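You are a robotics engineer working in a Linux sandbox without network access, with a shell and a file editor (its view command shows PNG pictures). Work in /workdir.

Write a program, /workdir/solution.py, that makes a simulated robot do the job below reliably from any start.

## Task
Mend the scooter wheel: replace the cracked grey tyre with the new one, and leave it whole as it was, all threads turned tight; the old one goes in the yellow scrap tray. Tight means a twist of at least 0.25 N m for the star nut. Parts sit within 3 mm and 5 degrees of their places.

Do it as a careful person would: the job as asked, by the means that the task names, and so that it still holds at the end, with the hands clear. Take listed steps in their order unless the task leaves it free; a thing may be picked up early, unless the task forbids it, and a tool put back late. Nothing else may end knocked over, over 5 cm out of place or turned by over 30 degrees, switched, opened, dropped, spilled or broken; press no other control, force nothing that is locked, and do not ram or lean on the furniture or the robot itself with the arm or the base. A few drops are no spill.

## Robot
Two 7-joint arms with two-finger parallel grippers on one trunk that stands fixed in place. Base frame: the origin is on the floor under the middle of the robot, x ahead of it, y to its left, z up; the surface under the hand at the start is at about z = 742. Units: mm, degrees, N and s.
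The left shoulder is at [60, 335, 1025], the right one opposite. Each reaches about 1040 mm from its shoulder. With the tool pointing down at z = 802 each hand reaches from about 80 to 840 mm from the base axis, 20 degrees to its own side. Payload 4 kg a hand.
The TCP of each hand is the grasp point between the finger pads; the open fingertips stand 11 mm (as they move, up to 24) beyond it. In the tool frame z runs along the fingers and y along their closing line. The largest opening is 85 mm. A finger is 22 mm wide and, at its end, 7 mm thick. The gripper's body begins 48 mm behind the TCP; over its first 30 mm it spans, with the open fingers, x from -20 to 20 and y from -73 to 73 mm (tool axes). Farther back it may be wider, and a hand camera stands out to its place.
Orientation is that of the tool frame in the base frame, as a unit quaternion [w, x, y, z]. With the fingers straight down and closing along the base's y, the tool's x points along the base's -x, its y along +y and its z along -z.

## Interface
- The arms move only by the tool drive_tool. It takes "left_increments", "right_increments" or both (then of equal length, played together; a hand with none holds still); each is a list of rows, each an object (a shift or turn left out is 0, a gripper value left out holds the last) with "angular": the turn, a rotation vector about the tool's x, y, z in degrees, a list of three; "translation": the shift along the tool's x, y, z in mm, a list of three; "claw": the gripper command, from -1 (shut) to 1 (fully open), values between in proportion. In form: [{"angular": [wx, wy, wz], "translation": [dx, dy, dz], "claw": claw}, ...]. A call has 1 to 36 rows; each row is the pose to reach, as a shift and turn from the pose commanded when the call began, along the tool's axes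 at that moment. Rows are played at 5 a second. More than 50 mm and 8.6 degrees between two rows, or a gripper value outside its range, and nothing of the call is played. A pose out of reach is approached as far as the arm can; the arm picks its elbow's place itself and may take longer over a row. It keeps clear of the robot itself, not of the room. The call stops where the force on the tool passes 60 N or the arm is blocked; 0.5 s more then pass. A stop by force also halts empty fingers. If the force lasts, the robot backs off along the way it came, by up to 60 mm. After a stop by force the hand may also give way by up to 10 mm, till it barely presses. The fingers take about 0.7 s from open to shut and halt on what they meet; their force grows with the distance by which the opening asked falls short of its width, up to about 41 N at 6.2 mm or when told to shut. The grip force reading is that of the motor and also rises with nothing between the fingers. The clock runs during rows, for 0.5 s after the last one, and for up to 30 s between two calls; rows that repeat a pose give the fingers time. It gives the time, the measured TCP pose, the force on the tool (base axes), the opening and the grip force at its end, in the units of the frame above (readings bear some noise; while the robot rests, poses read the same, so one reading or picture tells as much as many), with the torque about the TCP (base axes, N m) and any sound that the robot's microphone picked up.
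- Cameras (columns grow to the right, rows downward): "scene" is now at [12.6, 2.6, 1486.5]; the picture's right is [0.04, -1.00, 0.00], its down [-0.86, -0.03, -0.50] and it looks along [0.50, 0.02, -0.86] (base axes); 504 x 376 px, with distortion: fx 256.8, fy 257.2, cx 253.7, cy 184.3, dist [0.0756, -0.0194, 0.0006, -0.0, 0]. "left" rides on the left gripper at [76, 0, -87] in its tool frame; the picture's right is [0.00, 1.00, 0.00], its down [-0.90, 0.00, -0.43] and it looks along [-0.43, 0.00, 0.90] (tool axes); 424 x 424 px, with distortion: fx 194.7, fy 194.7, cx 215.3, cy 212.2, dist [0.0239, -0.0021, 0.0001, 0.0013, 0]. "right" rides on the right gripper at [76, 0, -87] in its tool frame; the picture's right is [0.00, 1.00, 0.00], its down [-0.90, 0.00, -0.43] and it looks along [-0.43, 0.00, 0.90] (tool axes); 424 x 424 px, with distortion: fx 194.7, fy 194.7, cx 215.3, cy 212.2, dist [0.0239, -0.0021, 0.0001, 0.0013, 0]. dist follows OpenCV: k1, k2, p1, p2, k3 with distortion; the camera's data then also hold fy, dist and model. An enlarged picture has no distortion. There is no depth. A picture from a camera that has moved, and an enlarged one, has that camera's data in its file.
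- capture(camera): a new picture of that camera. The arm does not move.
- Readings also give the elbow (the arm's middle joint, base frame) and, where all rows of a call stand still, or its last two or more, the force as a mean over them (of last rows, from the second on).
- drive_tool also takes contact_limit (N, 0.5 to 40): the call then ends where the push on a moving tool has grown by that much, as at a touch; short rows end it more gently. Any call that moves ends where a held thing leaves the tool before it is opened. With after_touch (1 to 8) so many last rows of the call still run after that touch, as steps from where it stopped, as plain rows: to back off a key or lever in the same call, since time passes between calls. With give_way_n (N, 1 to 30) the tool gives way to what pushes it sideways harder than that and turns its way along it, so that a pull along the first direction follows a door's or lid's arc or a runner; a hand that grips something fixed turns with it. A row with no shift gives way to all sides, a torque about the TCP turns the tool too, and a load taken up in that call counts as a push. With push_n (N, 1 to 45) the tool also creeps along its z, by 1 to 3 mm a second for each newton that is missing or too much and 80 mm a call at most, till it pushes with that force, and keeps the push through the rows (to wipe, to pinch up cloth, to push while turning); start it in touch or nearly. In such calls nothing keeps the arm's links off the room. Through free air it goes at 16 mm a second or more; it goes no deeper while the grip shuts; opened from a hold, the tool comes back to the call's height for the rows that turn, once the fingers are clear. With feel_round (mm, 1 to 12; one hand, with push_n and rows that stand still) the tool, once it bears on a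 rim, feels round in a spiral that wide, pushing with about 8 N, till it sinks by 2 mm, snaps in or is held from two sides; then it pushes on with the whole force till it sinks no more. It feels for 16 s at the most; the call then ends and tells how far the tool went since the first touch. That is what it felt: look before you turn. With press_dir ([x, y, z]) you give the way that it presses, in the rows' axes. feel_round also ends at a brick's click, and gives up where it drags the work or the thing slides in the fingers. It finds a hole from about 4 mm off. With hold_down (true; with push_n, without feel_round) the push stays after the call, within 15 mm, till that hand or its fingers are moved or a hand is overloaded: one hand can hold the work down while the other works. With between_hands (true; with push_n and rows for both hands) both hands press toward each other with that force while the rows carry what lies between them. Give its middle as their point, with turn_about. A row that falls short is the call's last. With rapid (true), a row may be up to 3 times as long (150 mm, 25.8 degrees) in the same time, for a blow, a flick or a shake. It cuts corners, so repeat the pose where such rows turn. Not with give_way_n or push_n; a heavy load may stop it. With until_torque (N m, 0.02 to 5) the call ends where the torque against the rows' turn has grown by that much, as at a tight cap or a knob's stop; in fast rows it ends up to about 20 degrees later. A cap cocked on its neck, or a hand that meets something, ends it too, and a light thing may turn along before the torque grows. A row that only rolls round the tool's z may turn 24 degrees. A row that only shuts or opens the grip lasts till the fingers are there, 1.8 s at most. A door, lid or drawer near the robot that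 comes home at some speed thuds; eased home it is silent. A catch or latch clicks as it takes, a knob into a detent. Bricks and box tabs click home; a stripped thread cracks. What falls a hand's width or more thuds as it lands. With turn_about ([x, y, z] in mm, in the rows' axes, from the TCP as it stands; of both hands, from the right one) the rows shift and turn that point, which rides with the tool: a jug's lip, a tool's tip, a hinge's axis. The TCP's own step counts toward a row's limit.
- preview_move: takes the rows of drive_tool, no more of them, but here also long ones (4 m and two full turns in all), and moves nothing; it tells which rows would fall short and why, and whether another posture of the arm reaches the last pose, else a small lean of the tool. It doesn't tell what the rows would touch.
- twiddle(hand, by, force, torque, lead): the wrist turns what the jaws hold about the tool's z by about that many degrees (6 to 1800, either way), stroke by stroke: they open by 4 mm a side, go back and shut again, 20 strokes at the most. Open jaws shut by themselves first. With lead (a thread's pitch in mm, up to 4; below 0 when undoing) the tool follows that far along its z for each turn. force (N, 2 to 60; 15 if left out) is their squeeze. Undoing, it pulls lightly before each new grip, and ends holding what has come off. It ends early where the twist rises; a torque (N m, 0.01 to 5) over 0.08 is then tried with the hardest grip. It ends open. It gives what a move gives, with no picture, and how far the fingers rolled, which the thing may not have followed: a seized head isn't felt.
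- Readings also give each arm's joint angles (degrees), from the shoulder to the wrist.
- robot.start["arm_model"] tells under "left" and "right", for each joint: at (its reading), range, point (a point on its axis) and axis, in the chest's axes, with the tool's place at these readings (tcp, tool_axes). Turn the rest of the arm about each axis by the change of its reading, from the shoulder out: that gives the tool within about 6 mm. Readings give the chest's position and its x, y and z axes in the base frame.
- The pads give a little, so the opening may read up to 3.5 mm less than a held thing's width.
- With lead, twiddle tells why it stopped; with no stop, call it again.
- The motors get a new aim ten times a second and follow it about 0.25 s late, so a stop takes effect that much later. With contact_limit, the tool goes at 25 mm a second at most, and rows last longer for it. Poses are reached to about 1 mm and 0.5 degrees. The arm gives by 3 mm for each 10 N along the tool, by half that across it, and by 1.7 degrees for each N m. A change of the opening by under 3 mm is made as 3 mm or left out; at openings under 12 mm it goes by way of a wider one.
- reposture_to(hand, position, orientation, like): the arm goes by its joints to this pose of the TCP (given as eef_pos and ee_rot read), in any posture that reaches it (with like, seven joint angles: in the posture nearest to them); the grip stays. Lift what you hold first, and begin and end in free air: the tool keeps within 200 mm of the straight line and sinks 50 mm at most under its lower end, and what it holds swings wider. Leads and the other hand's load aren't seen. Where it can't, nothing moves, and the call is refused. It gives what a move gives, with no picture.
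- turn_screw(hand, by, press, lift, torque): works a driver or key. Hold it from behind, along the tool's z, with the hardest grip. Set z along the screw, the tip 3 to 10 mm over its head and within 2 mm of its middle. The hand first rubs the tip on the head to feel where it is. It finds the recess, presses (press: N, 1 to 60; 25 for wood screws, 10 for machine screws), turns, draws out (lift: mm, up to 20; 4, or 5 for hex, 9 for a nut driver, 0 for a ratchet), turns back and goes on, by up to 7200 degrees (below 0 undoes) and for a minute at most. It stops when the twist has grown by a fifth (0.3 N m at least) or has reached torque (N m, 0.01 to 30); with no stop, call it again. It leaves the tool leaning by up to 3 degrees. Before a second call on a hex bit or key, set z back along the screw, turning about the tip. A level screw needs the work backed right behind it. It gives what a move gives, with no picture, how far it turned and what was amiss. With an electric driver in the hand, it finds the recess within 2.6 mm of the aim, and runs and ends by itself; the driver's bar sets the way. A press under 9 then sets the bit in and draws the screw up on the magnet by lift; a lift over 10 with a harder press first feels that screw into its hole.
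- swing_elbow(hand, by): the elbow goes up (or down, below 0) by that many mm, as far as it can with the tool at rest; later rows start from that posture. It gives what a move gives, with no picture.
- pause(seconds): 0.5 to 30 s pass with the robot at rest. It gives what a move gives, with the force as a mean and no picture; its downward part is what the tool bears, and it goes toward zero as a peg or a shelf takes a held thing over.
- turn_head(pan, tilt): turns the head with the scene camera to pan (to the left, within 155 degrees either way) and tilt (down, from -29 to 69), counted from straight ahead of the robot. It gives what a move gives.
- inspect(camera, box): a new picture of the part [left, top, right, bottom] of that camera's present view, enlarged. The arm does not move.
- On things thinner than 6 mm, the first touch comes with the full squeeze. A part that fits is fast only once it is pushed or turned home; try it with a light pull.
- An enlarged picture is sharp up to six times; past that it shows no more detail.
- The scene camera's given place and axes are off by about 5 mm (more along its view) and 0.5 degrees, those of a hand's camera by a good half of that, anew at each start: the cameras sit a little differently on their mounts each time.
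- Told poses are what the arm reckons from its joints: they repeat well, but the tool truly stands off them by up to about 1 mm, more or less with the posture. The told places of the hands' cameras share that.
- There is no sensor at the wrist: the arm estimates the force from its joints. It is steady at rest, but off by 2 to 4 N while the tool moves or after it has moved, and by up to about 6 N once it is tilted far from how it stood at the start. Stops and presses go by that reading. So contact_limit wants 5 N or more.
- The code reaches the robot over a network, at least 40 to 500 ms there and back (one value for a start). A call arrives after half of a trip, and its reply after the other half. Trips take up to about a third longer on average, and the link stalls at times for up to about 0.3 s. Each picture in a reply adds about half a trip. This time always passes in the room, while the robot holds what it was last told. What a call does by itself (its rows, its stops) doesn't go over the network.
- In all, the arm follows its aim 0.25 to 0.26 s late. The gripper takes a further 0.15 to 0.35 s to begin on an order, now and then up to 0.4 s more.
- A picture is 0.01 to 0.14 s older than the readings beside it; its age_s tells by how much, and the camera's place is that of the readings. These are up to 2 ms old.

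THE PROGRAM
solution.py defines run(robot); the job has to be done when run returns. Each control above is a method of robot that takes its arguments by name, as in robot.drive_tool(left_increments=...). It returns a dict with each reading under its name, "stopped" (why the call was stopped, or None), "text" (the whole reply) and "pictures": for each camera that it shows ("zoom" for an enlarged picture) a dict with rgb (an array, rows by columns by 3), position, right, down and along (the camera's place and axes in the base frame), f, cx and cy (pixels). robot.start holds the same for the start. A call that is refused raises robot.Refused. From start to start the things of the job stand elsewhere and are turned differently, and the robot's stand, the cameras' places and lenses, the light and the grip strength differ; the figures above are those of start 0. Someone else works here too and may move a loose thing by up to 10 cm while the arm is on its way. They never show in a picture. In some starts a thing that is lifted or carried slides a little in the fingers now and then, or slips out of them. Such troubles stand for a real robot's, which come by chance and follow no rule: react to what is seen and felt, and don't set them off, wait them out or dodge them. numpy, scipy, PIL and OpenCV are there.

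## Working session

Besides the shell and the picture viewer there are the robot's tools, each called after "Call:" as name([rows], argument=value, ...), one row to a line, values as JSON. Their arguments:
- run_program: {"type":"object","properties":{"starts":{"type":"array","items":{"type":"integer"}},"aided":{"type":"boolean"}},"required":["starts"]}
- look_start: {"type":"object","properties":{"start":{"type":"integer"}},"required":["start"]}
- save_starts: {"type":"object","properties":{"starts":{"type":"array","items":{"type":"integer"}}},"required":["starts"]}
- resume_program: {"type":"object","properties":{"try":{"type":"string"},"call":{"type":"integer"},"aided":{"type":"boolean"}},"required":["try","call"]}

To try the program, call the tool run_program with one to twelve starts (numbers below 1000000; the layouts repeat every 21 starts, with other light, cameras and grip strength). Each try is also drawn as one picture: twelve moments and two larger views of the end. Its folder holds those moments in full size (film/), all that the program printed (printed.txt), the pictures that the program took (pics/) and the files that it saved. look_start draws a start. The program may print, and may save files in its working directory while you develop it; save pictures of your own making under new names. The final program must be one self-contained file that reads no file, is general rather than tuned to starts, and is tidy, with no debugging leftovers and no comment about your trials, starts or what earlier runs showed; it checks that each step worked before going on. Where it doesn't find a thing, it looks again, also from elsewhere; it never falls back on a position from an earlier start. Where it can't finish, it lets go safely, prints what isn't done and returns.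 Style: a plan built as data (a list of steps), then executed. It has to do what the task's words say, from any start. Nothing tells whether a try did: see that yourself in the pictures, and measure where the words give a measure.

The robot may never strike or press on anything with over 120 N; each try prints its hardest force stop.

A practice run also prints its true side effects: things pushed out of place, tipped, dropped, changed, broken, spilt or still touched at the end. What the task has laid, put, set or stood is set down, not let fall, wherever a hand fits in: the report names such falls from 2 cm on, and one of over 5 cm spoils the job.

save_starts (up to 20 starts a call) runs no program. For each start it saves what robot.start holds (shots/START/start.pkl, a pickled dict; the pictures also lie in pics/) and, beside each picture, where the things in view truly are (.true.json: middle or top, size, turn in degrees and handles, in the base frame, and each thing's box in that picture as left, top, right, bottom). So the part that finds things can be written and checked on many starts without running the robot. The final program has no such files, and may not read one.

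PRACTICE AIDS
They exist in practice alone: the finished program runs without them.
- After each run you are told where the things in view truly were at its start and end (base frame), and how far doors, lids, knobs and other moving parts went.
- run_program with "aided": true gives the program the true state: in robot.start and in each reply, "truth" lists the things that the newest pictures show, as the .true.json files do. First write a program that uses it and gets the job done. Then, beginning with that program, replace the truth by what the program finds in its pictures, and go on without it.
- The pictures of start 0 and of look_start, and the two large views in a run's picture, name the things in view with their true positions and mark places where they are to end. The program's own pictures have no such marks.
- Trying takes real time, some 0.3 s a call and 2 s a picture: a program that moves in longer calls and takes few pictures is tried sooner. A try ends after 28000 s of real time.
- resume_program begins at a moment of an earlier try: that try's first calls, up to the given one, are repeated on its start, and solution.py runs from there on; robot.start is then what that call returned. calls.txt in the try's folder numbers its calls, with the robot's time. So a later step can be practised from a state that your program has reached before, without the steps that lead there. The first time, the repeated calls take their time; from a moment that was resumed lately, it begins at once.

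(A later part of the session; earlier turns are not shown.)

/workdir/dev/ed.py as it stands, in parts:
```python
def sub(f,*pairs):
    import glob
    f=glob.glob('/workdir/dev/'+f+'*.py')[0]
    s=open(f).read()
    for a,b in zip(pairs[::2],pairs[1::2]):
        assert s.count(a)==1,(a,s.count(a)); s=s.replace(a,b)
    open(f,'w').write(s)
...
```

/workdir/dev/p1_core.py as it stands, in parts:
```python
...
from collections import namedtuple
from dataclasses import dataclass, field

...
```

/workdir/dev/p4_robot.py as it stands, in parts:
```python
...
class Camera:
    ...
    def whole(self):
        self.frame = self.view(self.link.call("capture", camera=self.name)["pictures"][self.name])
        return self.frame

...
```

```bash
cd /workdir/dev && cat p5_job.py
```

```text
# ---------------------------------------------------------------- the job

SURE = 0.55          # the agreement from which a part counts as seen
TIGHT = 0.5          # N m, with a margin over what the task asks
USUAL_TABLE = 742.0  # only to aim the first look; the table's height is then measured
MAP_CELL = 5.0


class Workshop:
    """What is known of the table, and the ways to move the hands over it."""

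    def __init__(self, robot):
        self.link = Link(robot)
        self.arms = [Arm(self.link, side) for side in ("left", "right")]
        self.eye = {arm: Camera(self.link, arm.side, arm) for arm in self.arms}
        self.head = Camera(self.link, "scene")
        self.table = USUAL_TABLE
        self.axle = None       # its foot on the table
        self.fitter = None     # the arm that works at the axle
        self.busy = None       # the arm that is out over the table
        self.poses = {}        # where each thing was seen last
        self.first_yaw = {}    # how the parts were turned on the wheel
        self.grid = self.room = self.air = None

    # ---- places

    def seat(self, part):
        return level(self.axle + part.seat * UP, self.first_yaw.get(part, 0.0))

    def on_axle(self, part):
        return apart(self.poses[part].p, self.axle) < (70 if part.grip_radius else 5)

    def seated(self, part):
        pose = self.poses[part]
        off = pose.p - self.seat(part).p
        return apart(off, [0, 0]) < 3 and abs(off[2]) < 2 and pose.tilt < 2.5

    def obstacles(self, without=None):
        """Upright cylinders (foot, radius, top) around everything on the table."""
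        found = [(self.axle, 8, self.table + AXLE_TOP), (self.axle, 115, self.table + 15)]
        for part, pose in self.poses.items():
            if part is not without:
                top = max(pose(ring(part.radius, z, 12).points)[:, 2].max() for z in (0, part.height))
                found.append((pose(part.height / 2 * UP), part.radius, top))
        return found

    def lookup(self, chart, points):
        index = np.round((points[..., :2] - self.grid[0, 0, :2]) / MAP_CELL).astype(int)
        index = np.clip(index, 0, len(chart) - 1)
        return chart[index[..., 1], index[..., 0]]

    def free_spot(self, part, arms):
        """A spot of bare table near the wheel, with room around it, that these arms reach."""
        size = max(part.radius, 45)
        gap = self.room + 15 - size
        for other, pose in self.poses.items():
            if other not in (part, TRAY):
                gap = np.minimum(gap, apart(self.grid, pose.p) - max(other.radius, 45) - size)
        gap = np.minimum(gap, apart(self.grid, self.axle) - 115 - size)
        cost = apart(self.grid, self.axle) + 4 * np.maximum(60 - gap, 0)
        cost[gap < 20] = np.inf
        for arm in arms:
            stretch = arm.stretch(self.grid) - part.grip_radius
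            cost += 3 * np.maximum(abs(stretch - 470) - 110, 0)
            cost[(stretch < 290) | (stretch > 680)] = np.inf
        if not np.isfinite(cost.min()):
            raise Trouble(f"no room on the table for the {part.name}")
        return at_height(self.grid[np.unravel_index(cost.argmin(), cost.shape)], self.table)

    # ---- moving about

    def rest_pose(self, arm):
        shoulder = arm.model.shoulder
        p = at_height(shoulder + [200, np.sign(shoulder[1]) * 240, 0], self.table + 330)
        return fingers_down(p, arm.azimuth(p))

    def withdraw(self):
        arm, self.busy = self.busy, None
        if arm:
            p = at_height(arm.model.shoulder + 380 * heading(arm.azimuth(arm.pose.p)), self.table + 260)
            self.travel(arm, fingers_down(p, arm.azimuth(p)), claim=False)
            arm.move(self.rest_pose(arm), step=48, within=20)

    def waypoints(self, start, end, radius):
        """The way from start to end, bent toward the robot if it passes something unknown."""
        if self.air is not None:
            wanted = min(radius + 20, self.lookup(self.air, np.array([start, end])).min() - 10)
            for bend in range(0, 300, 40):
                middle = (start + end) / 2 - bend * heading(bearing(self.axle))
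                line = np.vstack([np.linspace(start, middle, 20), np.linspace(middle, end, 20)])
                if self.lookup(self.air, line).min() >= wanted:
                    return [start, middle, end] if bend else [start, end]
        return [start, end]

    def travel(self, arm, goal, within=4.0, claim=True):
        """Go over everything on the table to the goal, with whatever the hand holds."""
        if claim and self.busy is not arm:
            self.withdraw()
            self.busy = arm
        start = arm.pose
        lowest = arm.hold.p if arm.part else 25 * UP
        radius = max(arm.part.radius if arm.part else 0, 55)
        way = self.waypoints(start(lowest), goal(lowest), radius)
        line = np.vstack([np.linspace(a, b, 30) for a, b in zip(way, way[1:])])
        floor = max([self.table + 20] + [top + 10 for foot, size, top in self.obstacles(arm.part)
                                         if apart(line, foot).min() < size + radius + 15])

        def raised(pose):
            pose = pose.shifted(max(floor - pose(lowest)[2], 0) * UP)
            return arm.leaned(pose, pose(lowest))

        step = 25 if arm.part else 45
        if start(lowest)[2] < floor - 4:
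            arm.move(raised(start), step)
        for point in way[1:-1]:
            arm.move(raised(start.shifted(point - start(lowest))), step, within=20)
        if goal(lowest)[2] < floor - 1:
            arm.move(raised(goal), step)
        arm.move(arm.leaned(goal, goal(lowest)), step, within)

    # ---- looking

    def hover(self, arm, part, wrist=0.0, rise=0.0):
        """Bring the hand over the place where the part was seen, as near as it reaches."""
        near = self.poses[part].p
        z = max([near[2] + part.height + 0.5 * part.radius] +
                [top + 35 for foot, size, top in self.obstacles() if apart(near, foot) < size + 70]) + rise
        for back in range(0, 400, 10):
            p = at_height(near - back * heading(arm.azimuth(near)), z)
            pose = fingers_down(p, arm.azimuth(p) - wrist)
            if arm.reaches(pose):
                return self.travel(arm, pose, within=0.99)
        raise Trouble(f"the {part.name} is out of the {arm.side} hand's reach")

    def glance(self, camera, part, margin=15.0, spread=FREE):
        """Look closely at where the part should be; note its pose if it is there."""
        expected = self.poses[part]
        view = camera.close_up(part, expected, margin)
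        pose = fit([view], part, expected, spread)
        share = agreement(view, part, pose)
        if share < 0.75:
            other, other_share = find(view, part, expected.p, 2 * margin, spread)
            if other_share > share:
                pose, share = other, other_share
        if share < SURE:
            return None
        self.note(part, pose)
        return view

    def note(self, part, pose):
        """Of the turns that look alike, keep the one nearest to the last."""
        if part.symmetry and part in self.poses:
            lobes = round(wrap(self.poses[part].yaw - pose.yaw) / part.symmetry)
            pose = pose @ level(np.zeros(3), lobes * part.symmetry)
        self.poses[part] = pose

    def scan(self, camera, part, near, within):
        """Search the camera's whole view for the part; note its pose if it is there."""
        view, before = camera.whole(), self.poses.get(part)
        camera.learn_ground(view, at_height(near, self.table))
        heights = [near[2]] + [self.table] * (abs(near[2] - self.table) > 10)
        for z in heights:
            for place in likely_places(view, part, at_height(near, z), within):
                pose, share = find(camera.close_up(part, level(place), 25), part, place, 40, FREE)
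                if share >= SURE:
                    self.note(part, pose)
                    return True
        return False

    def scan_from_head(self, part, near):
        self.withdraw()
        for aside, ahead in ((0, 0), (30, -100), (-30, -100), (0, 200)):
            sight = near - self.head.frame.camera.p
            tilt = np.degrees(np.arctan2(-sight[2], apart(sight, [0, 0]) + ahead))
            self.link.call("turn_head", pan=bearing(sight) + aside, tilt=float(min(tilt, 68)))
            if self.scan(self.head, part, near, 650):
                return
        raise Trouble(f"the {part.name} is not to be found")

    def locate(self, arm, part, wrist=0.0):
        """Find the part with the hand's camera, looking wider and from elsewhere if need be."""
        camera = self.eye[arm]
        for rise, turned in ((0, wrist), (70, 90 if wrist <= 0 else -90)):
            self.hover(arm, part, turned, rise)
            if camera.ground is not None and self.glance(camera, part):
                return
            if self.scan(camera, part, self.poses[part].p, 200):
                return
        self.scan_from_head(part, self.poses[part].p)
        raise Trouble(f"the {part.name} was not where it had been")

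    def views_around(self, arm, part):
        """Pictures of the part with the wrist turned three ways, and its mean pose in them."""
        views, places = [], []
        for wrist, rise in ((-115, 0), (115, 0), (0, 50), (0, 0)):
            self.hover(arm, part, wrist, rise)
            view = self.glance(self.eye[arm], part, 20)
            if view is None:
                raise Trouble(f"the {part.name} got out of sight while it was measured")
            views.append(view)
            places.append(self.poses[part].p)
        return views, places

    def calibrate(self, arm, part, views, places, z):
        """Find the error of the hand camera's mount from views of a part at a known height."""
        axes = [view.told.R for view in views]
        system = np.vstack([np.hstack([np.eye(3)[:, :2], -R]) for R in axes])
        x = np.linalg.lstsq(system, np.concatenate([p - z * UP for p in places]), rcond=None)[0]
        mount = self.eye[arm].mount + np.r_[x[2:], 0, 0, 0]
        for view in views:
            view.set_mount(mount)
        guess = level([x[0], x[1], z], self.poses[part].yaw)
        pose, mount = fit(views, part, guess, RESTING, (2.5, 1.5, 1, 0.8), mount)
        if norm(mount[:3]) > 25 or min(agreement(view, part, pose) for view in views) < SURE:
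            raise Trouble(f"the views of the {part.name} disagree")
        self.eye[arm].mount, self.eye[arm].calibrated = mount, True
        self.poses[part] = pose

    def check_hold(self, arm):
        """Make sure that the part is still in the fingers, and see how it sits there."""
        part = arm.part
        self.poses[part] = arm.pose @ arm.hold
        if abs(arm.width - part.grip_width) > 6:
            raise Trouble(f"the {part.name} is no longer held")
        view = self.glance(self.eye[arm], part, 8)
        if view is None:
            raise Trouble(f"the {part.name} sits askew in the fingers")
        arm.hold = view.tool.inverse() @ self.poses[part]


class Job(Workshop):
    """The steps of the repair."""

    def find_wheel(self):
        for arm in self.arms:
            arm.swing_to(self.rest_pose(arm))
        for pan in (0, 35, -35):
            self.link.call("turn_head", pan=pan, tilt=54)
            view = self.head.whole()
            for place in likely_places(view, RIM, 600 * heading(pan) + (self.table + RIM.seat) * UP, 600):
                self.head.learn_ground(view, at_height(0.85 * place, self.table))
                place = at_height(place, self.table + DISC.seat)
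                pose, share = find(self.head.close_up(DISC, level(place), 50), DISC, place, 50, RESTING)
                if share >= 0.4:
                    self.poses[DISC], self.axle = pose, at_height(pose.p, self.table)
                    self.poses[NUT], self.head_saw = self.seat(NUT).shifted(12 * UP), pose.p
                    self.fitter = min(self.arms, key=lambda arm: arm.stretch(self.axle))
                    return
        raise Trouble("the wheel is not to be found")

    def measure_wheel(self):
        """Find the axle by sight and the height by a touch of the brake disc."""
        arm = self.fitter
        self.locate(arm, DISC)
        views, places = self.views_around(arm, DISC)
        middle = np.mean([places[0], places[1], places[3]], axis=0)
        touch = fingers_down(middle + (DISC_PLATE + finger_length(85)) * UP, arm.azimuth(middle))
        arm.move(touch.shifted(28 * UP), step=15)
        if not arm.sink(touch.shifted(-20 * UP)):
            raise Trouble("the brake disc was not felt")
        self.calibrate(arm, DISC, views, places, arm.pose.p[2] - finger_length(85) - DISC_PLATE)
        self.axle = self.poses[DISC].p - DISC.seat * UP
        self.table = self.axle[2]
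        self.first_yaw[DISC] = self.poses[DISC].yaw
        for part in (NUT, RIM, OLD_TYRE, INNER_RIM):
            self.poses[part] = self.seat(part)
        camera = self.head.frame.told
        sight = (self.head_saw - camera.p) / norm(self.head_saw - camera.p)
        error = self.poses[DISC].p - self.head_saw
        self.head.mount = np.r_[(error - sight * (error @ sight)) @ camera.R, 0, 0, 0]

    def survey(self):
        """Find the new tyre and the tray, and chart the bare table and the open air over it."""
        for part in (TRAY, NEW_TYRE):
            self.scan_from_head(part, at_height(0.85 * self.axle, self.table))
        view = self.head.frame
        self.grid = level_grid(self.axle, 700, MAP_CELL)
        bare = bare_table(view, self.grid, self.table)
        for part, pose in self.poses.items():
            outline = ring(part.radius + 25, 0, 24).points
            if part is TRAY:
                outline = (part.radius + 35) * heading(np.arange(45, 360, 90))
            outline = pose(outline)
            view.hide(np.vstack([outline + part.height * UP, outline + (self.table - pose.p[2]) * UP]))
        pixels = view.project(self.grid + self.table * UP)
        known = sample(view.clear, pixels) == 0
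        self.room = ndimage.distance_transform_edt(bare) * MAP_CELL
        self.air = ndimage.distance_transform_edt(ndimage.binary_fill_holes(bare | known)) * MAP_CELL

    # ---- taking

    def grip(self, arm, part, pose):
        """The tool pose that grips the part at that pose: a tyre by its near wall, else the hub."""
        upright = turn(np.cross(pose.R[:, 2], UP) * pose.tilt / max(np.sin(np.radians(pose.tilt)), 1e-6))
        plane, azimuth = Pose(pose.p, upright.T), arm.azimuth(pose.p)
        yaw = azimuth
        if part.grip_radius:
            yaw = azimuth - 90 * np.sign(arm.model.shoulder[1])
        elif part is NUT:
            yaw = azimuth + wrap(pose.yaw - azimuth, 60)
        return plane @ fingers_down(part.grip_height * UP - part.grip_radius * heading(azimuth), yaw)

    def serves(self, arm, part, place):
        """Whether the arm reaches the part at that place, high enough to clear what is there."""
        rise = AXLE_TOP + 15 if apart(place, self.axle) < 150 else 70
        return arm.reaches(self.grip(arm, part, level(at_height(place, self.table + rise))))

    def settled(self, part):
        """The part's pose, put level and at the known height where it rests on table or seat."""
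        pose = self.poses[part]
        rest = self.table + (part.seat if self.on_axle(part) else 0)
        if pose.tilt < 3 and abs(pose.p[2] - rest) < 1.5:
            return level(at_height(pose.p, rest), pose.yaw)
        return pose

    def straddle(self, arm, part):
        """Put the open fingers around the part, looking again at every stage of the way."""
        camera = self.eye[arm]
        arm.fingers(85)
        self.locate(arm, part, arm.wrist(self.grip(arm, part, self.poses[part])))
        if not camera.calibrated:
            z = self.table + (part.seat if self.on_axle(part) else 0)
            self.calibrate(arm, part, *self.views_around(arm, part), z)
        opening = part.grip_width + 26
        clear = part.height + finger_length(opening) + 8 - part.grip_height
        grip = self.grip(arm, part, self.settled(part))
        arm.fingers(opening)
        self.travel(arm, grip @ Pose(-clear * UP), within=0.99)
        for _ in range(2):
            before = self.poses[part]
            if not self.glance(camera, part) or apart(before.p, self.poses[part].p) > 6:
                raise Trouble(f"the {part.name} has moved")
            grip = self.grip(arm, part, self.settled(part))
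            if arm.sink(grip, step=4, force=10) and norm(arm.pose.p - grip.p) > 2:
                raise Trouble(f"the fingers met something beside the {part.name}")
        arm.move(grip, within=0.7)

    def take(self, arm, part):
        """Grip the part and raise it until it hangs free."""
        self.straddle(arm, part)
        threaded = self.on_axle(part)
        if threaded and part is RIM:
            self.first_yaw.setdefault(RIM, self.poses[RIM].yaw)
        hold = arm.pose.inverse() @ self.settled(part)
        if threaded and part is NUT:
            hold = self.unscrew(arm)
        else:
            arm.fingers(0)
        if abs(arm.width - part.grip_width) > 5:
            raise Trouble(f"the fingers did not close on the {part.name}")
        arm.part, arm.hold = part, hold
        rise = self.table + AXLE_TOP + 10 - (arm.pose @ hold).p[2] if threaded else 20
        start = arm.pose
        for height in (max(rise - 25, 0), rise - 10, rise):
            goal = start.shifted(height * UP)
            if height == rise or not arm.reaches(start.shifted(rise * UP)):
                arm.move(arm.leaned(goal, goal(hold.p)), step=5, contact_limit=35)
        self.check_hold(arm)

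    def unscrew(self, arm):
        """Turn the nut until it comes off; give its pose in the fingers."""
        for _ in range(8):
            reply = arm.twiddle(-1080, torque=1.5)
            if "come off" in (reply["stopped"] or ""):
                nut = level(at_height(self.axle, arm.pose.p[2] - NUT.grip_height), arm.pose.yaw)
                return arm.pose.inverse() @ nut
            if arm.width < NUT.grip_width - 6:
                break
        raise Trouble("the star nut did not come off in the fingers")

    # ---- putting

    def carrying(self, arm, place):
        """The tool pose that holds the part level at that place, turned as it should be."""
        part, hold = arm.part, arm.hold
        wanted = self.grip(arm, part, level(place)).yaw
        yaw = wanted - hold.inverse().yaw
        if part in self.first_yaw:
            yaw += wrap(self.first_yaw[part] - yaw, 360 if abs(wrap(self.first_yaw[part] - yaw)) < 130 else 60)
        return level(place, yaw) @ hold.inverse()

    def let_go(self, arm):
        part = arm.part
        self.poses[part] = arm.pose @ arm.hold
        arm.part = arm.hold = None
        arm.fingers(part.grip_width + 14)
        arm.move(arm.pose.shifted(30 * UP), step=15)

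    def set_down(self, arm, place):
        part = arm.part
        self.travel(arm, self.carrying(arm, place + 20 * UP))
        self.check_hold(arm)
        goal = self.carrying(arm, place)
        if not (arm.sink(goal.shifted(5 * UP), step=4) or arm.sink(goal.shifted(-6 * UP))):
            raise Trouble(f"the {part.name} did not come to rest")
        if arm.pose.p[2] > goal.p[2] + 4:
            raise Trouble(f"something is in the way of the {part.name}")
        self.let_go(arm)

    def line_up(self, arm, z, axle):
        """Hold the part's bore over the axle with its underside at z, checked by the camera."""
        place = at_height(axle, z)
        self.travel(arm, self.carrying(arm, place), within=0.99)
        for _ in range(4):
            self.check_hold(arm)
            if norm(self.poses[arm.part].p - place) < 0.7:
                break
            arm.move(arm.leaned(self.carrying(arm, place), place), step=5, within=0.5)

    def lower(self, arm, z, axle, step, force=10.0):
        """Lower the held part along the axle toward z; give the height that its underside got to."""
        place = at_height(axle, z)
        arm.sink(arm.leaned(self.carrying(arm, place), place), step, force)
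        return (arm.pose @ arm.hold).p[2]

    def slide_on(self, arm):
        """Thread the held part on the axle and down to its seat."""
        part = arm.part
        entry = self.table + (INNER_RIM.seat + INNER_RIM.height if part.grip_radius else AXLE_TOP)
        seat = self.table + part.seat
        for shift in [np.zeros(3), *(1.6 * heading(np.arange(0, 360, 90)))]:
            self.line_up(arm, entry + 6, self.axle + shift)
            if self.lower(arm, entry - 8, self.axle + shift, 1.5) < entry - 4:
                break
        else:
            raise Trouble(f"the {part.name} did not go on")
        if self.lower(arm, seat + 4, self.axle, 3, 15) > seat + 7 or self.lower(arm, seat - 4, self.axle, 1.5) > seat + 3:
            raise Trouble(f"the {part.name} stuck on its way down")
        self.let_go(arm)

    def start_nut(self, arm):
        """Set the held nut on the axle's end and turn it until its thread has caught."""
        top = self.table + AXLE_TOP
        self.line_up(arm, top + 6, self.axle)
        back = turn((arm.wrist(arm.pose) + 140) * UP)
        nut = arm.pose @ arm.hold
        arm.move(Pose(nut.p, back @ nut.R) @ arm.hold.inverse(), within=0.5)
        self.check_hold(arm)
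        yaw = self.poses[NUT].yaw
        arm.move(level(at_height(self.axle, top + 4), yaw) @ arm.hold.inverse(), within=0.5)
        arm.sink(level(at_height(self.axle, top - 5), yaw) @ arm.hold.inverse(), step=1)
        for _ in range(2):
            arm.play([{"angular": [0, 0, 8.0 * k]} for k in range(1, 18)], push_n=7,
                     turn_about=arm.hold.p.tolist())
        if not arm.sink(arm.pose.shifted(8 * UP), step=1, force=12):
            raise Trouble("the nut's thread did not catch")
        arm.part = arm.hold = None

    def tighten(self):
        arm = self.fitter
        for _ in range(6):
            reply = arm.twiddle(1080, torque=TIGHT)
            if reply["stopped"]:
                break
        arm.move(arm.pose.shifted(30 * UP))

    def shift(self, part, goal):
        """Take the part from wherever it is to the table, the tray or the wheel."""
        for _ in range(2):
            arms = [self.fitter]
            if part.grip_radius:
                target = self.poses[TRAY].p if goal == "tray" else self.axle
                ends = [self.poses[part].p, target]
                arms = [arm for arm in self.arms if all(self.serves(arm, part, p) for p in ends)]
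                arms = (sorted(arms, key=lambda arm: arm is not self.fitter)[:1]
                        or [min(self.arms, key=lambda arm: arm.stretch(p)) for p in ends])
            arm, relay = arms[0], arms[0] is not arms[-1]
            self.take(arm, part)
            if relay or goal == "table":
                self.set_down(arm, self.free_spot(part, arms))
            elif goal == "tray":
                self.set_down(arm, at_height(self.poses[TRAY].p, self.table + TRAY_FLOOR))
            elif part is NUT:
                return self.start_nut(arm)
            else:
                self.slide_on(arm)
            self.locate(arm, part, arm.wrist(arm.pose))
            if not relay:
                break
        if goal == "wheel" and not self.seated(part):
            raise Trouble(f"the {part.name} does not sit in its place")

    def recover(self):
        """After a trouble: put down what is still held, and free the fingers."""
        arm = self.busy
        if arm is None:
            return
        if arm.part and abs(arm.width - arm.part.grip_width) < 6:
            self.set_down(arm, self.free_spot(arm.part, [arm]))
        elif arm.part:
            self.poses[arm.part] = level(at_height((arm.pose @ arm.hold).p, self.table))
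        arm.part = arm.hold = None


Step = namedtuple("Step", "aim action arguments")

PLAN = [
    Step("find the wheel", Job.find_wheel, ()),
    Step("measure the wheel", Job.measure_wheel, ()),
    Step("survey the table", Job.survey, ()),
    Step("take off the star nut", Job.shift, (NUT, "table")),
    Step("take off the brake disc", Job.shift, (DISC, "table")),
    Step("take off the outer rim half", Job.shift, (RIM, "table")),
    Step("put the cracked tyre in the scrap tray", Job.shift, (OLD_TYRE, "tray")),
    Step("fit the new tyre", Job.shift, (NEW_TYRE, "wheel")),
    Step("refit the outer rim half", Job.shift, (RIM, "wheel")),
    Step("refit the brake disc", Job.shift, (DISC, "wheel")),
    Step("start the star nut", Job.shift, (NUT, "wheel")),
    Step("tighten the star nut", Job.tighten, ()),
    Step("clear the hands", Job.withdraw, ()),
]
ATTEMPTS = 4


def run(robot):
    job = Job(robot)
    for index, step in enumerate(PLAN):
        for _ in range(ATTEMPTS):
            try:
                job.recover()
                step.action(job, *step.arguments)
                print("done:", step.aim)
                break
            except Trouble as trouble:
                print(f"trouble ({step.aim}): {trouble}")
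        else:
            print("not done:", "; ".join(step.aim for step in PLAN[index:]))
            return
```

```bash
cd /workdir/dev && cat harness.py build.py ed.py off.py; ls ../runs
```

```text
# ======== development harness (not part of the final program)
import pickle as _pk, builtins as _b, sys as _sys
_log=open('log.txt','w'); _rec=[]; _n=[0]; _truth={}; _jobs=[]; _short=[]
def _L(*a): _b.print(*a,file=_log,flush=True)
def print(*a):
    _L('#####',*a); s=' '.join(map(str,a))
    if not s.startswith('done:'): _b.print('@%d'%_n[0],s[:150])
    if _jobs:
        j=_jobs[0]
        def pp(p): return None if p is None else (p.p,p.R)
        _pk.dump(dict(n=_n[0],msg=s,table=j.table,axle=j.axle,fitter=j.fitter and j.fitter.side,busy=j.busy and j.busy.side,poses={k.name:pp(v) for k,v in j.poses.items()},first_yaw={k.name:v for k,v in j.first_yaw.items()},
            maps=[None if m is None else m.astype(np.float32) for m in (j.room,j.air)],cams={c.name:(c.mount,c.calibrated,c.ground) for c in [j.head,*j.eye.values()]},held={a.side:(a.part and a.part.name,pp(a.hold)) for a in j.arms}),open('state_%04d.pkl'%_n[0],'wb'))
np.set_printoptions(suppress=True,precision=2,linewidth=200)
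def _who(k=2):
    f=_sys._getframe(k); out=[]
    while f and f.f_code.co_name not in ('run','_run'):
        if not f.f_code.co_name.startswith('_') and f.f_code.co_name not in('play','drive','view'): out.append(f.f_code.co_name)
        f=f.f_back
    return '/'.join(out[:3][::-1])
_call0=Link.call
def _call(self,control,**a):
    try: o=_call0(self,control,**a)
    except Trouble as e:
        _L('REFUSED',e); raise
    _n[0]+=1
    for t in o.get('truth') or []:
        if 'centre' in t: _truth[t['name']]=(t,_n[0])
    h=a.get('hand') or ('left' if 'left_increments' in a else 'right' if 'right_increments' in a else None)
    if h and h+'_eef_pos' in o:
        w,x,y,z=o[h+'_ee_rot']; P=Pose(o[h+'_eef_pos'],Rotation.from_quat([x,y,z,w]).as_matrix()); J=o[h+'_joint angles']
        ex=[l.split('; the commanded')[0] for l in o['text'].split('\n') if not l.startswith(('t:','left_','right_','chest','head','left joints','right joints'))]
        _L(_n[0],'t%.0f'%o['t'],_who(),h[0],o[h+'_eef_pos'],'yaw %.1f tilt %.1f'%(P.yaw,180-P.tilt),'F',o[h+'_force'],'Tz',o[h+'_torque'][2],'w',o[h+'_width'],'g',o[h+'_grip_force'],'J347 %.0f %.0f %.0f'%(J[2],J[3],J[6]),*ex)
    return o
Link.call=_call
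_view0=Camera.view
def _view(self,picture):
    v=_view0(self,picture); v.n=_n[0]
    _rec.append(dict(n=_n[0],who=_who(),pic=dict(picture),cam=self.name,mount=self.mount.copy(),ground=self.ground,tool=v.tool and (v.tool.p,v.tool.R),width=v.width,truth={k:t for k,(t,n) in _truth.items() if n==_n[0]},fits=[]))
    return v
Camera.view=_view
_ag0=agreement
def agreement(view,part,pose,within=0.6):
    s=_ag0(view,part,pose,within)
    if within==0.6 and hasattr(view,'n'):
        t,n=_truth.get(part.name,(None,0)); e=''
        if t and n==view.n: e='ERR %s true %s yaw %s tilt %s'%((pose(part.height/2*UP)-t['centre']).round(1),t['centre'],t['yaw'],t['tilt'])
        _L('   ',view.n,_who(),part.name,pose.p,'yaw %.1f tilt %.1f share %.2f'%(pose.yaw,pose.tilt,s),e)
        for r in _rec:
            if r['n']==view.n: r['fits'].append((part.name,pose.p,pose.R,s))
    return s
_init0=Workshop.__init__
def _init(self,robot):
    _init0(self,robot); _jobs.append(self)
    if RESUME:
        import base64,zlib
        s=_pk.loads(zlib.decompress(base64.b64decode(RESUME))); parts={p.name:p for p in globals().values() if isinstance(p,Part)}; arms={a.side:a for a in self.arms}
        _n[0]=s['n']; self.table=s['table']; self.axle=s['axle']; self.fitter=arms.get(s['fitter']); self.busy=arms.get(s['busy'])
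        self.poses={parts[k]:Pose(*v) for k,v in s['poses'].items()}; self.first_yaw={parts[k]:v for k,v in s['first_yaw'].items()}
        self.room,self.air=s['maps']; self.grid=level_grid(self.axle,700,MAP_CELL)
        for c in [self.head,*self.eye.values()]: c.mount,c.calibrated,c.ground=s['cams'][c.name]
        for k,(p,h) in s['held'].items(): arms[k].part=parts.get(p); arms[k].hold=h and Pose(*h)
Workshop.__init__=_init
_run=run
def run(robot):
    import time; t0=time.process_time()
    try: _run(robot)
    finally:
        _pk.dump(_rec,open('views.pkl','wb'))
        if _jobs: _L('mounts',[c.mount for c in _jobs[0].eye.values()],'cpu',time.process_time()-t0)
RESUME=None
import glob,sys,base64,zlib
s=''.join(open(f).read() for f in sorted(glob.glob('/workdir/dev/p[0-9]_*.py')))
a=sys.argv[1:]
if a[:1]!=['final']:
    s+=open('/workdir/dev/harness.py').read()
    if a[:1]==['resume']:
        f=glob.glob('/workdir/runs/%03d_*/state_%04d.pkl'%(int(a[1]),int(a[2])))[0]
        s+='RESUME=%r\nPLAN=PLAN[%s]\n'%(base64.b64encode(zlib.compress(open(f,'rb').read())),a[3]); a=a[4:]
    for f in a: s+=open(f).read()
open('/workdir/solution.py','w').write(s); compile(s,'solution.py','exec')

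def sub(f,*pairs):
    import glob
    f=glob.glob('/workdir/dev/'+f+'*.py')[0]
    s=open(f).read()
    for a,b in zip(pairs[::2],pairs[1::2]):
        assert s.count(a)==1,(a,s.count(a)); s=s.replace(a,b)
    open(f,'w').write(s)
def between(f,a,b,new):
    import glob
    f=glob.glob('/workdir/dev/'+f+'*.py')[0]
    s=open(f).read(); assert s.count(a)==1,(a,s.count(a))
    i=s.index(a); j=s.index(b,i+1) if b else len(s)
    open(f,'w').write(s[:i]+new+s[j:])
import pickle,time,glob,json,sys
exec(''.join(open(f).read() for f in sorted(glob.glob('/workdir/dev/p[0-9]_*.py'))))
from PIL import Image
np.set_printoptions(suppress=True,precision=2,linewidth=200)
def draw(view,part=None,pose=None):
    im=view.rgb.copy(); im[view.clear==0]=im[view.clear==0]*0.7+[0,0,70]; im=im.astype(np.uint8)
    if pose is not None:
        m=match_edges(view,part,pose,0.9)
        if m is not None:
            good=m.found&(abs(misfit(view,m,pose))<np.maximum(0.6*m.scale,1))
            for q,g in zip(view.project(pose(m.points)),good): cv2.circle(im,(int(round(q[0])),int(round(q[1]))),1,(0,255,0) if g else (255,0,255),-1)
    return im
def tile(ims,cols,name='/tmp/t.png',scale=1):
    w=max(i.shape[1] for i in ims);h=max(i.shape[0] for i in ims)
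    g=Image.new('RGB',(w*cols,h*((len(ims)+cols-1)//cols)))
    for k,i in enumerate(ims): g.paste(Image.fromarray(i),(k%cols*w,k//cols*h))
    g.resize((int(g.width*scale),int(g.height*scale)),Image.LANCZOS).save(name)
002_start0
003_start0
004_start0
005_start0
007_start0
008_start0
009_start0
010_start0
011_start0
```

```bash
cd /workdir/dev && python - <<'E'
from ed import *
sub('p5','view, before = camera.whole(), self.poses.get(part)','view = camera.whole()',
'''        heights = [near[2]] + [self.table] * (abs(near[2] - self.table) > 10)
        for z in heights:''','''        for z in [near[2], self.table] if abs(near[2] - self.table) > 10 else [near[2]]:''',
'''        self.first_yaw = {}    # how the parts were turned on the wheel
''','''        self.first_yaw = {}    # how the parts were turned on the wheel
        self.head_saw = None   # where the head camera saw the brake disc
''')
sub('p1','from dataclasses import dataclass, field','from dataclasses import dataclass')
E
python build.py
```

```text
(no output)
```

Call:
run_program(starts=[0], aided=true)

```text
start 0: the program ran to its end; ended at 425 s after 135 calls; force stops 0; side effects: none; picture: runs/012_start0/film.png
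truly, at the start (base frame, mm): new tyre middle [521.0, 294.0, 764.0], turned -161.0 degrees; outer rim half middle [660.0, 45.0, 820.0], turned -87.0 degrees; brake disc middle [660.0, 45.0, 850.0], turned -87.0 degrees; star nut middle [660.0, 45.0, 870.0], turned -87.0 degrees; cracked grey tyre middle [660.0, 45.0, 797.0], turned -87.0 degrees; yellow scrap tray top [669.0, -305.0, 746.0], turned 93.0 degrees; yellow scrap tray middle [669.0, -305.0, 757.0], turned -87.0 degrees
truly, at the end (base frame, mm): inner rim half middle [660.0, 45.0, 785.0], turned -87.0 degrees; new tyre middle [521.0, 294.0, 764.0], turned -161.0 degrees; outer rim half middle [596.0, 545.0, 765.0], turned -87.0 degrees; brake disc middle [425.0, -120.0, 750.0], turned -87.0 degrees; star nut middle [440.0, 44.0, 754.0], turned -127.0 degrees; cracked grey tyre middle [660.0, 45.0, 797.0], turned -87.0 degrees; yellow scrap tray middle [669.0, -305.0, 757.0], turned -87.0 degrees; leaflet middle [814.0, 437.0, 875.0], turned -99.0 degrees
@125 trouble (put the cracked tyre in the scrap tray): drive_tool was refused: row 1 steps farther than a row can; nothing moved
@127 trouble (put the cracked tyre in the scrap tray): drive_tool was refused: row 1 steps farther than a row can; nothing moved
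@129 trouble (put the cracked tyre in the scrap tray): drive_tool was refused: row 1 steps farther than a row can; nothing moved
@131 trouble (put the cracked tyre in the scrap tray): drive_tool was refused: row 1 steps farther than a row can; nothing moved
@131 not done: put the cracked tyre in the scrap tray; fit the new tyre; refit the outer rim half; refit the brake disc; start the star nut; tighten the st
```

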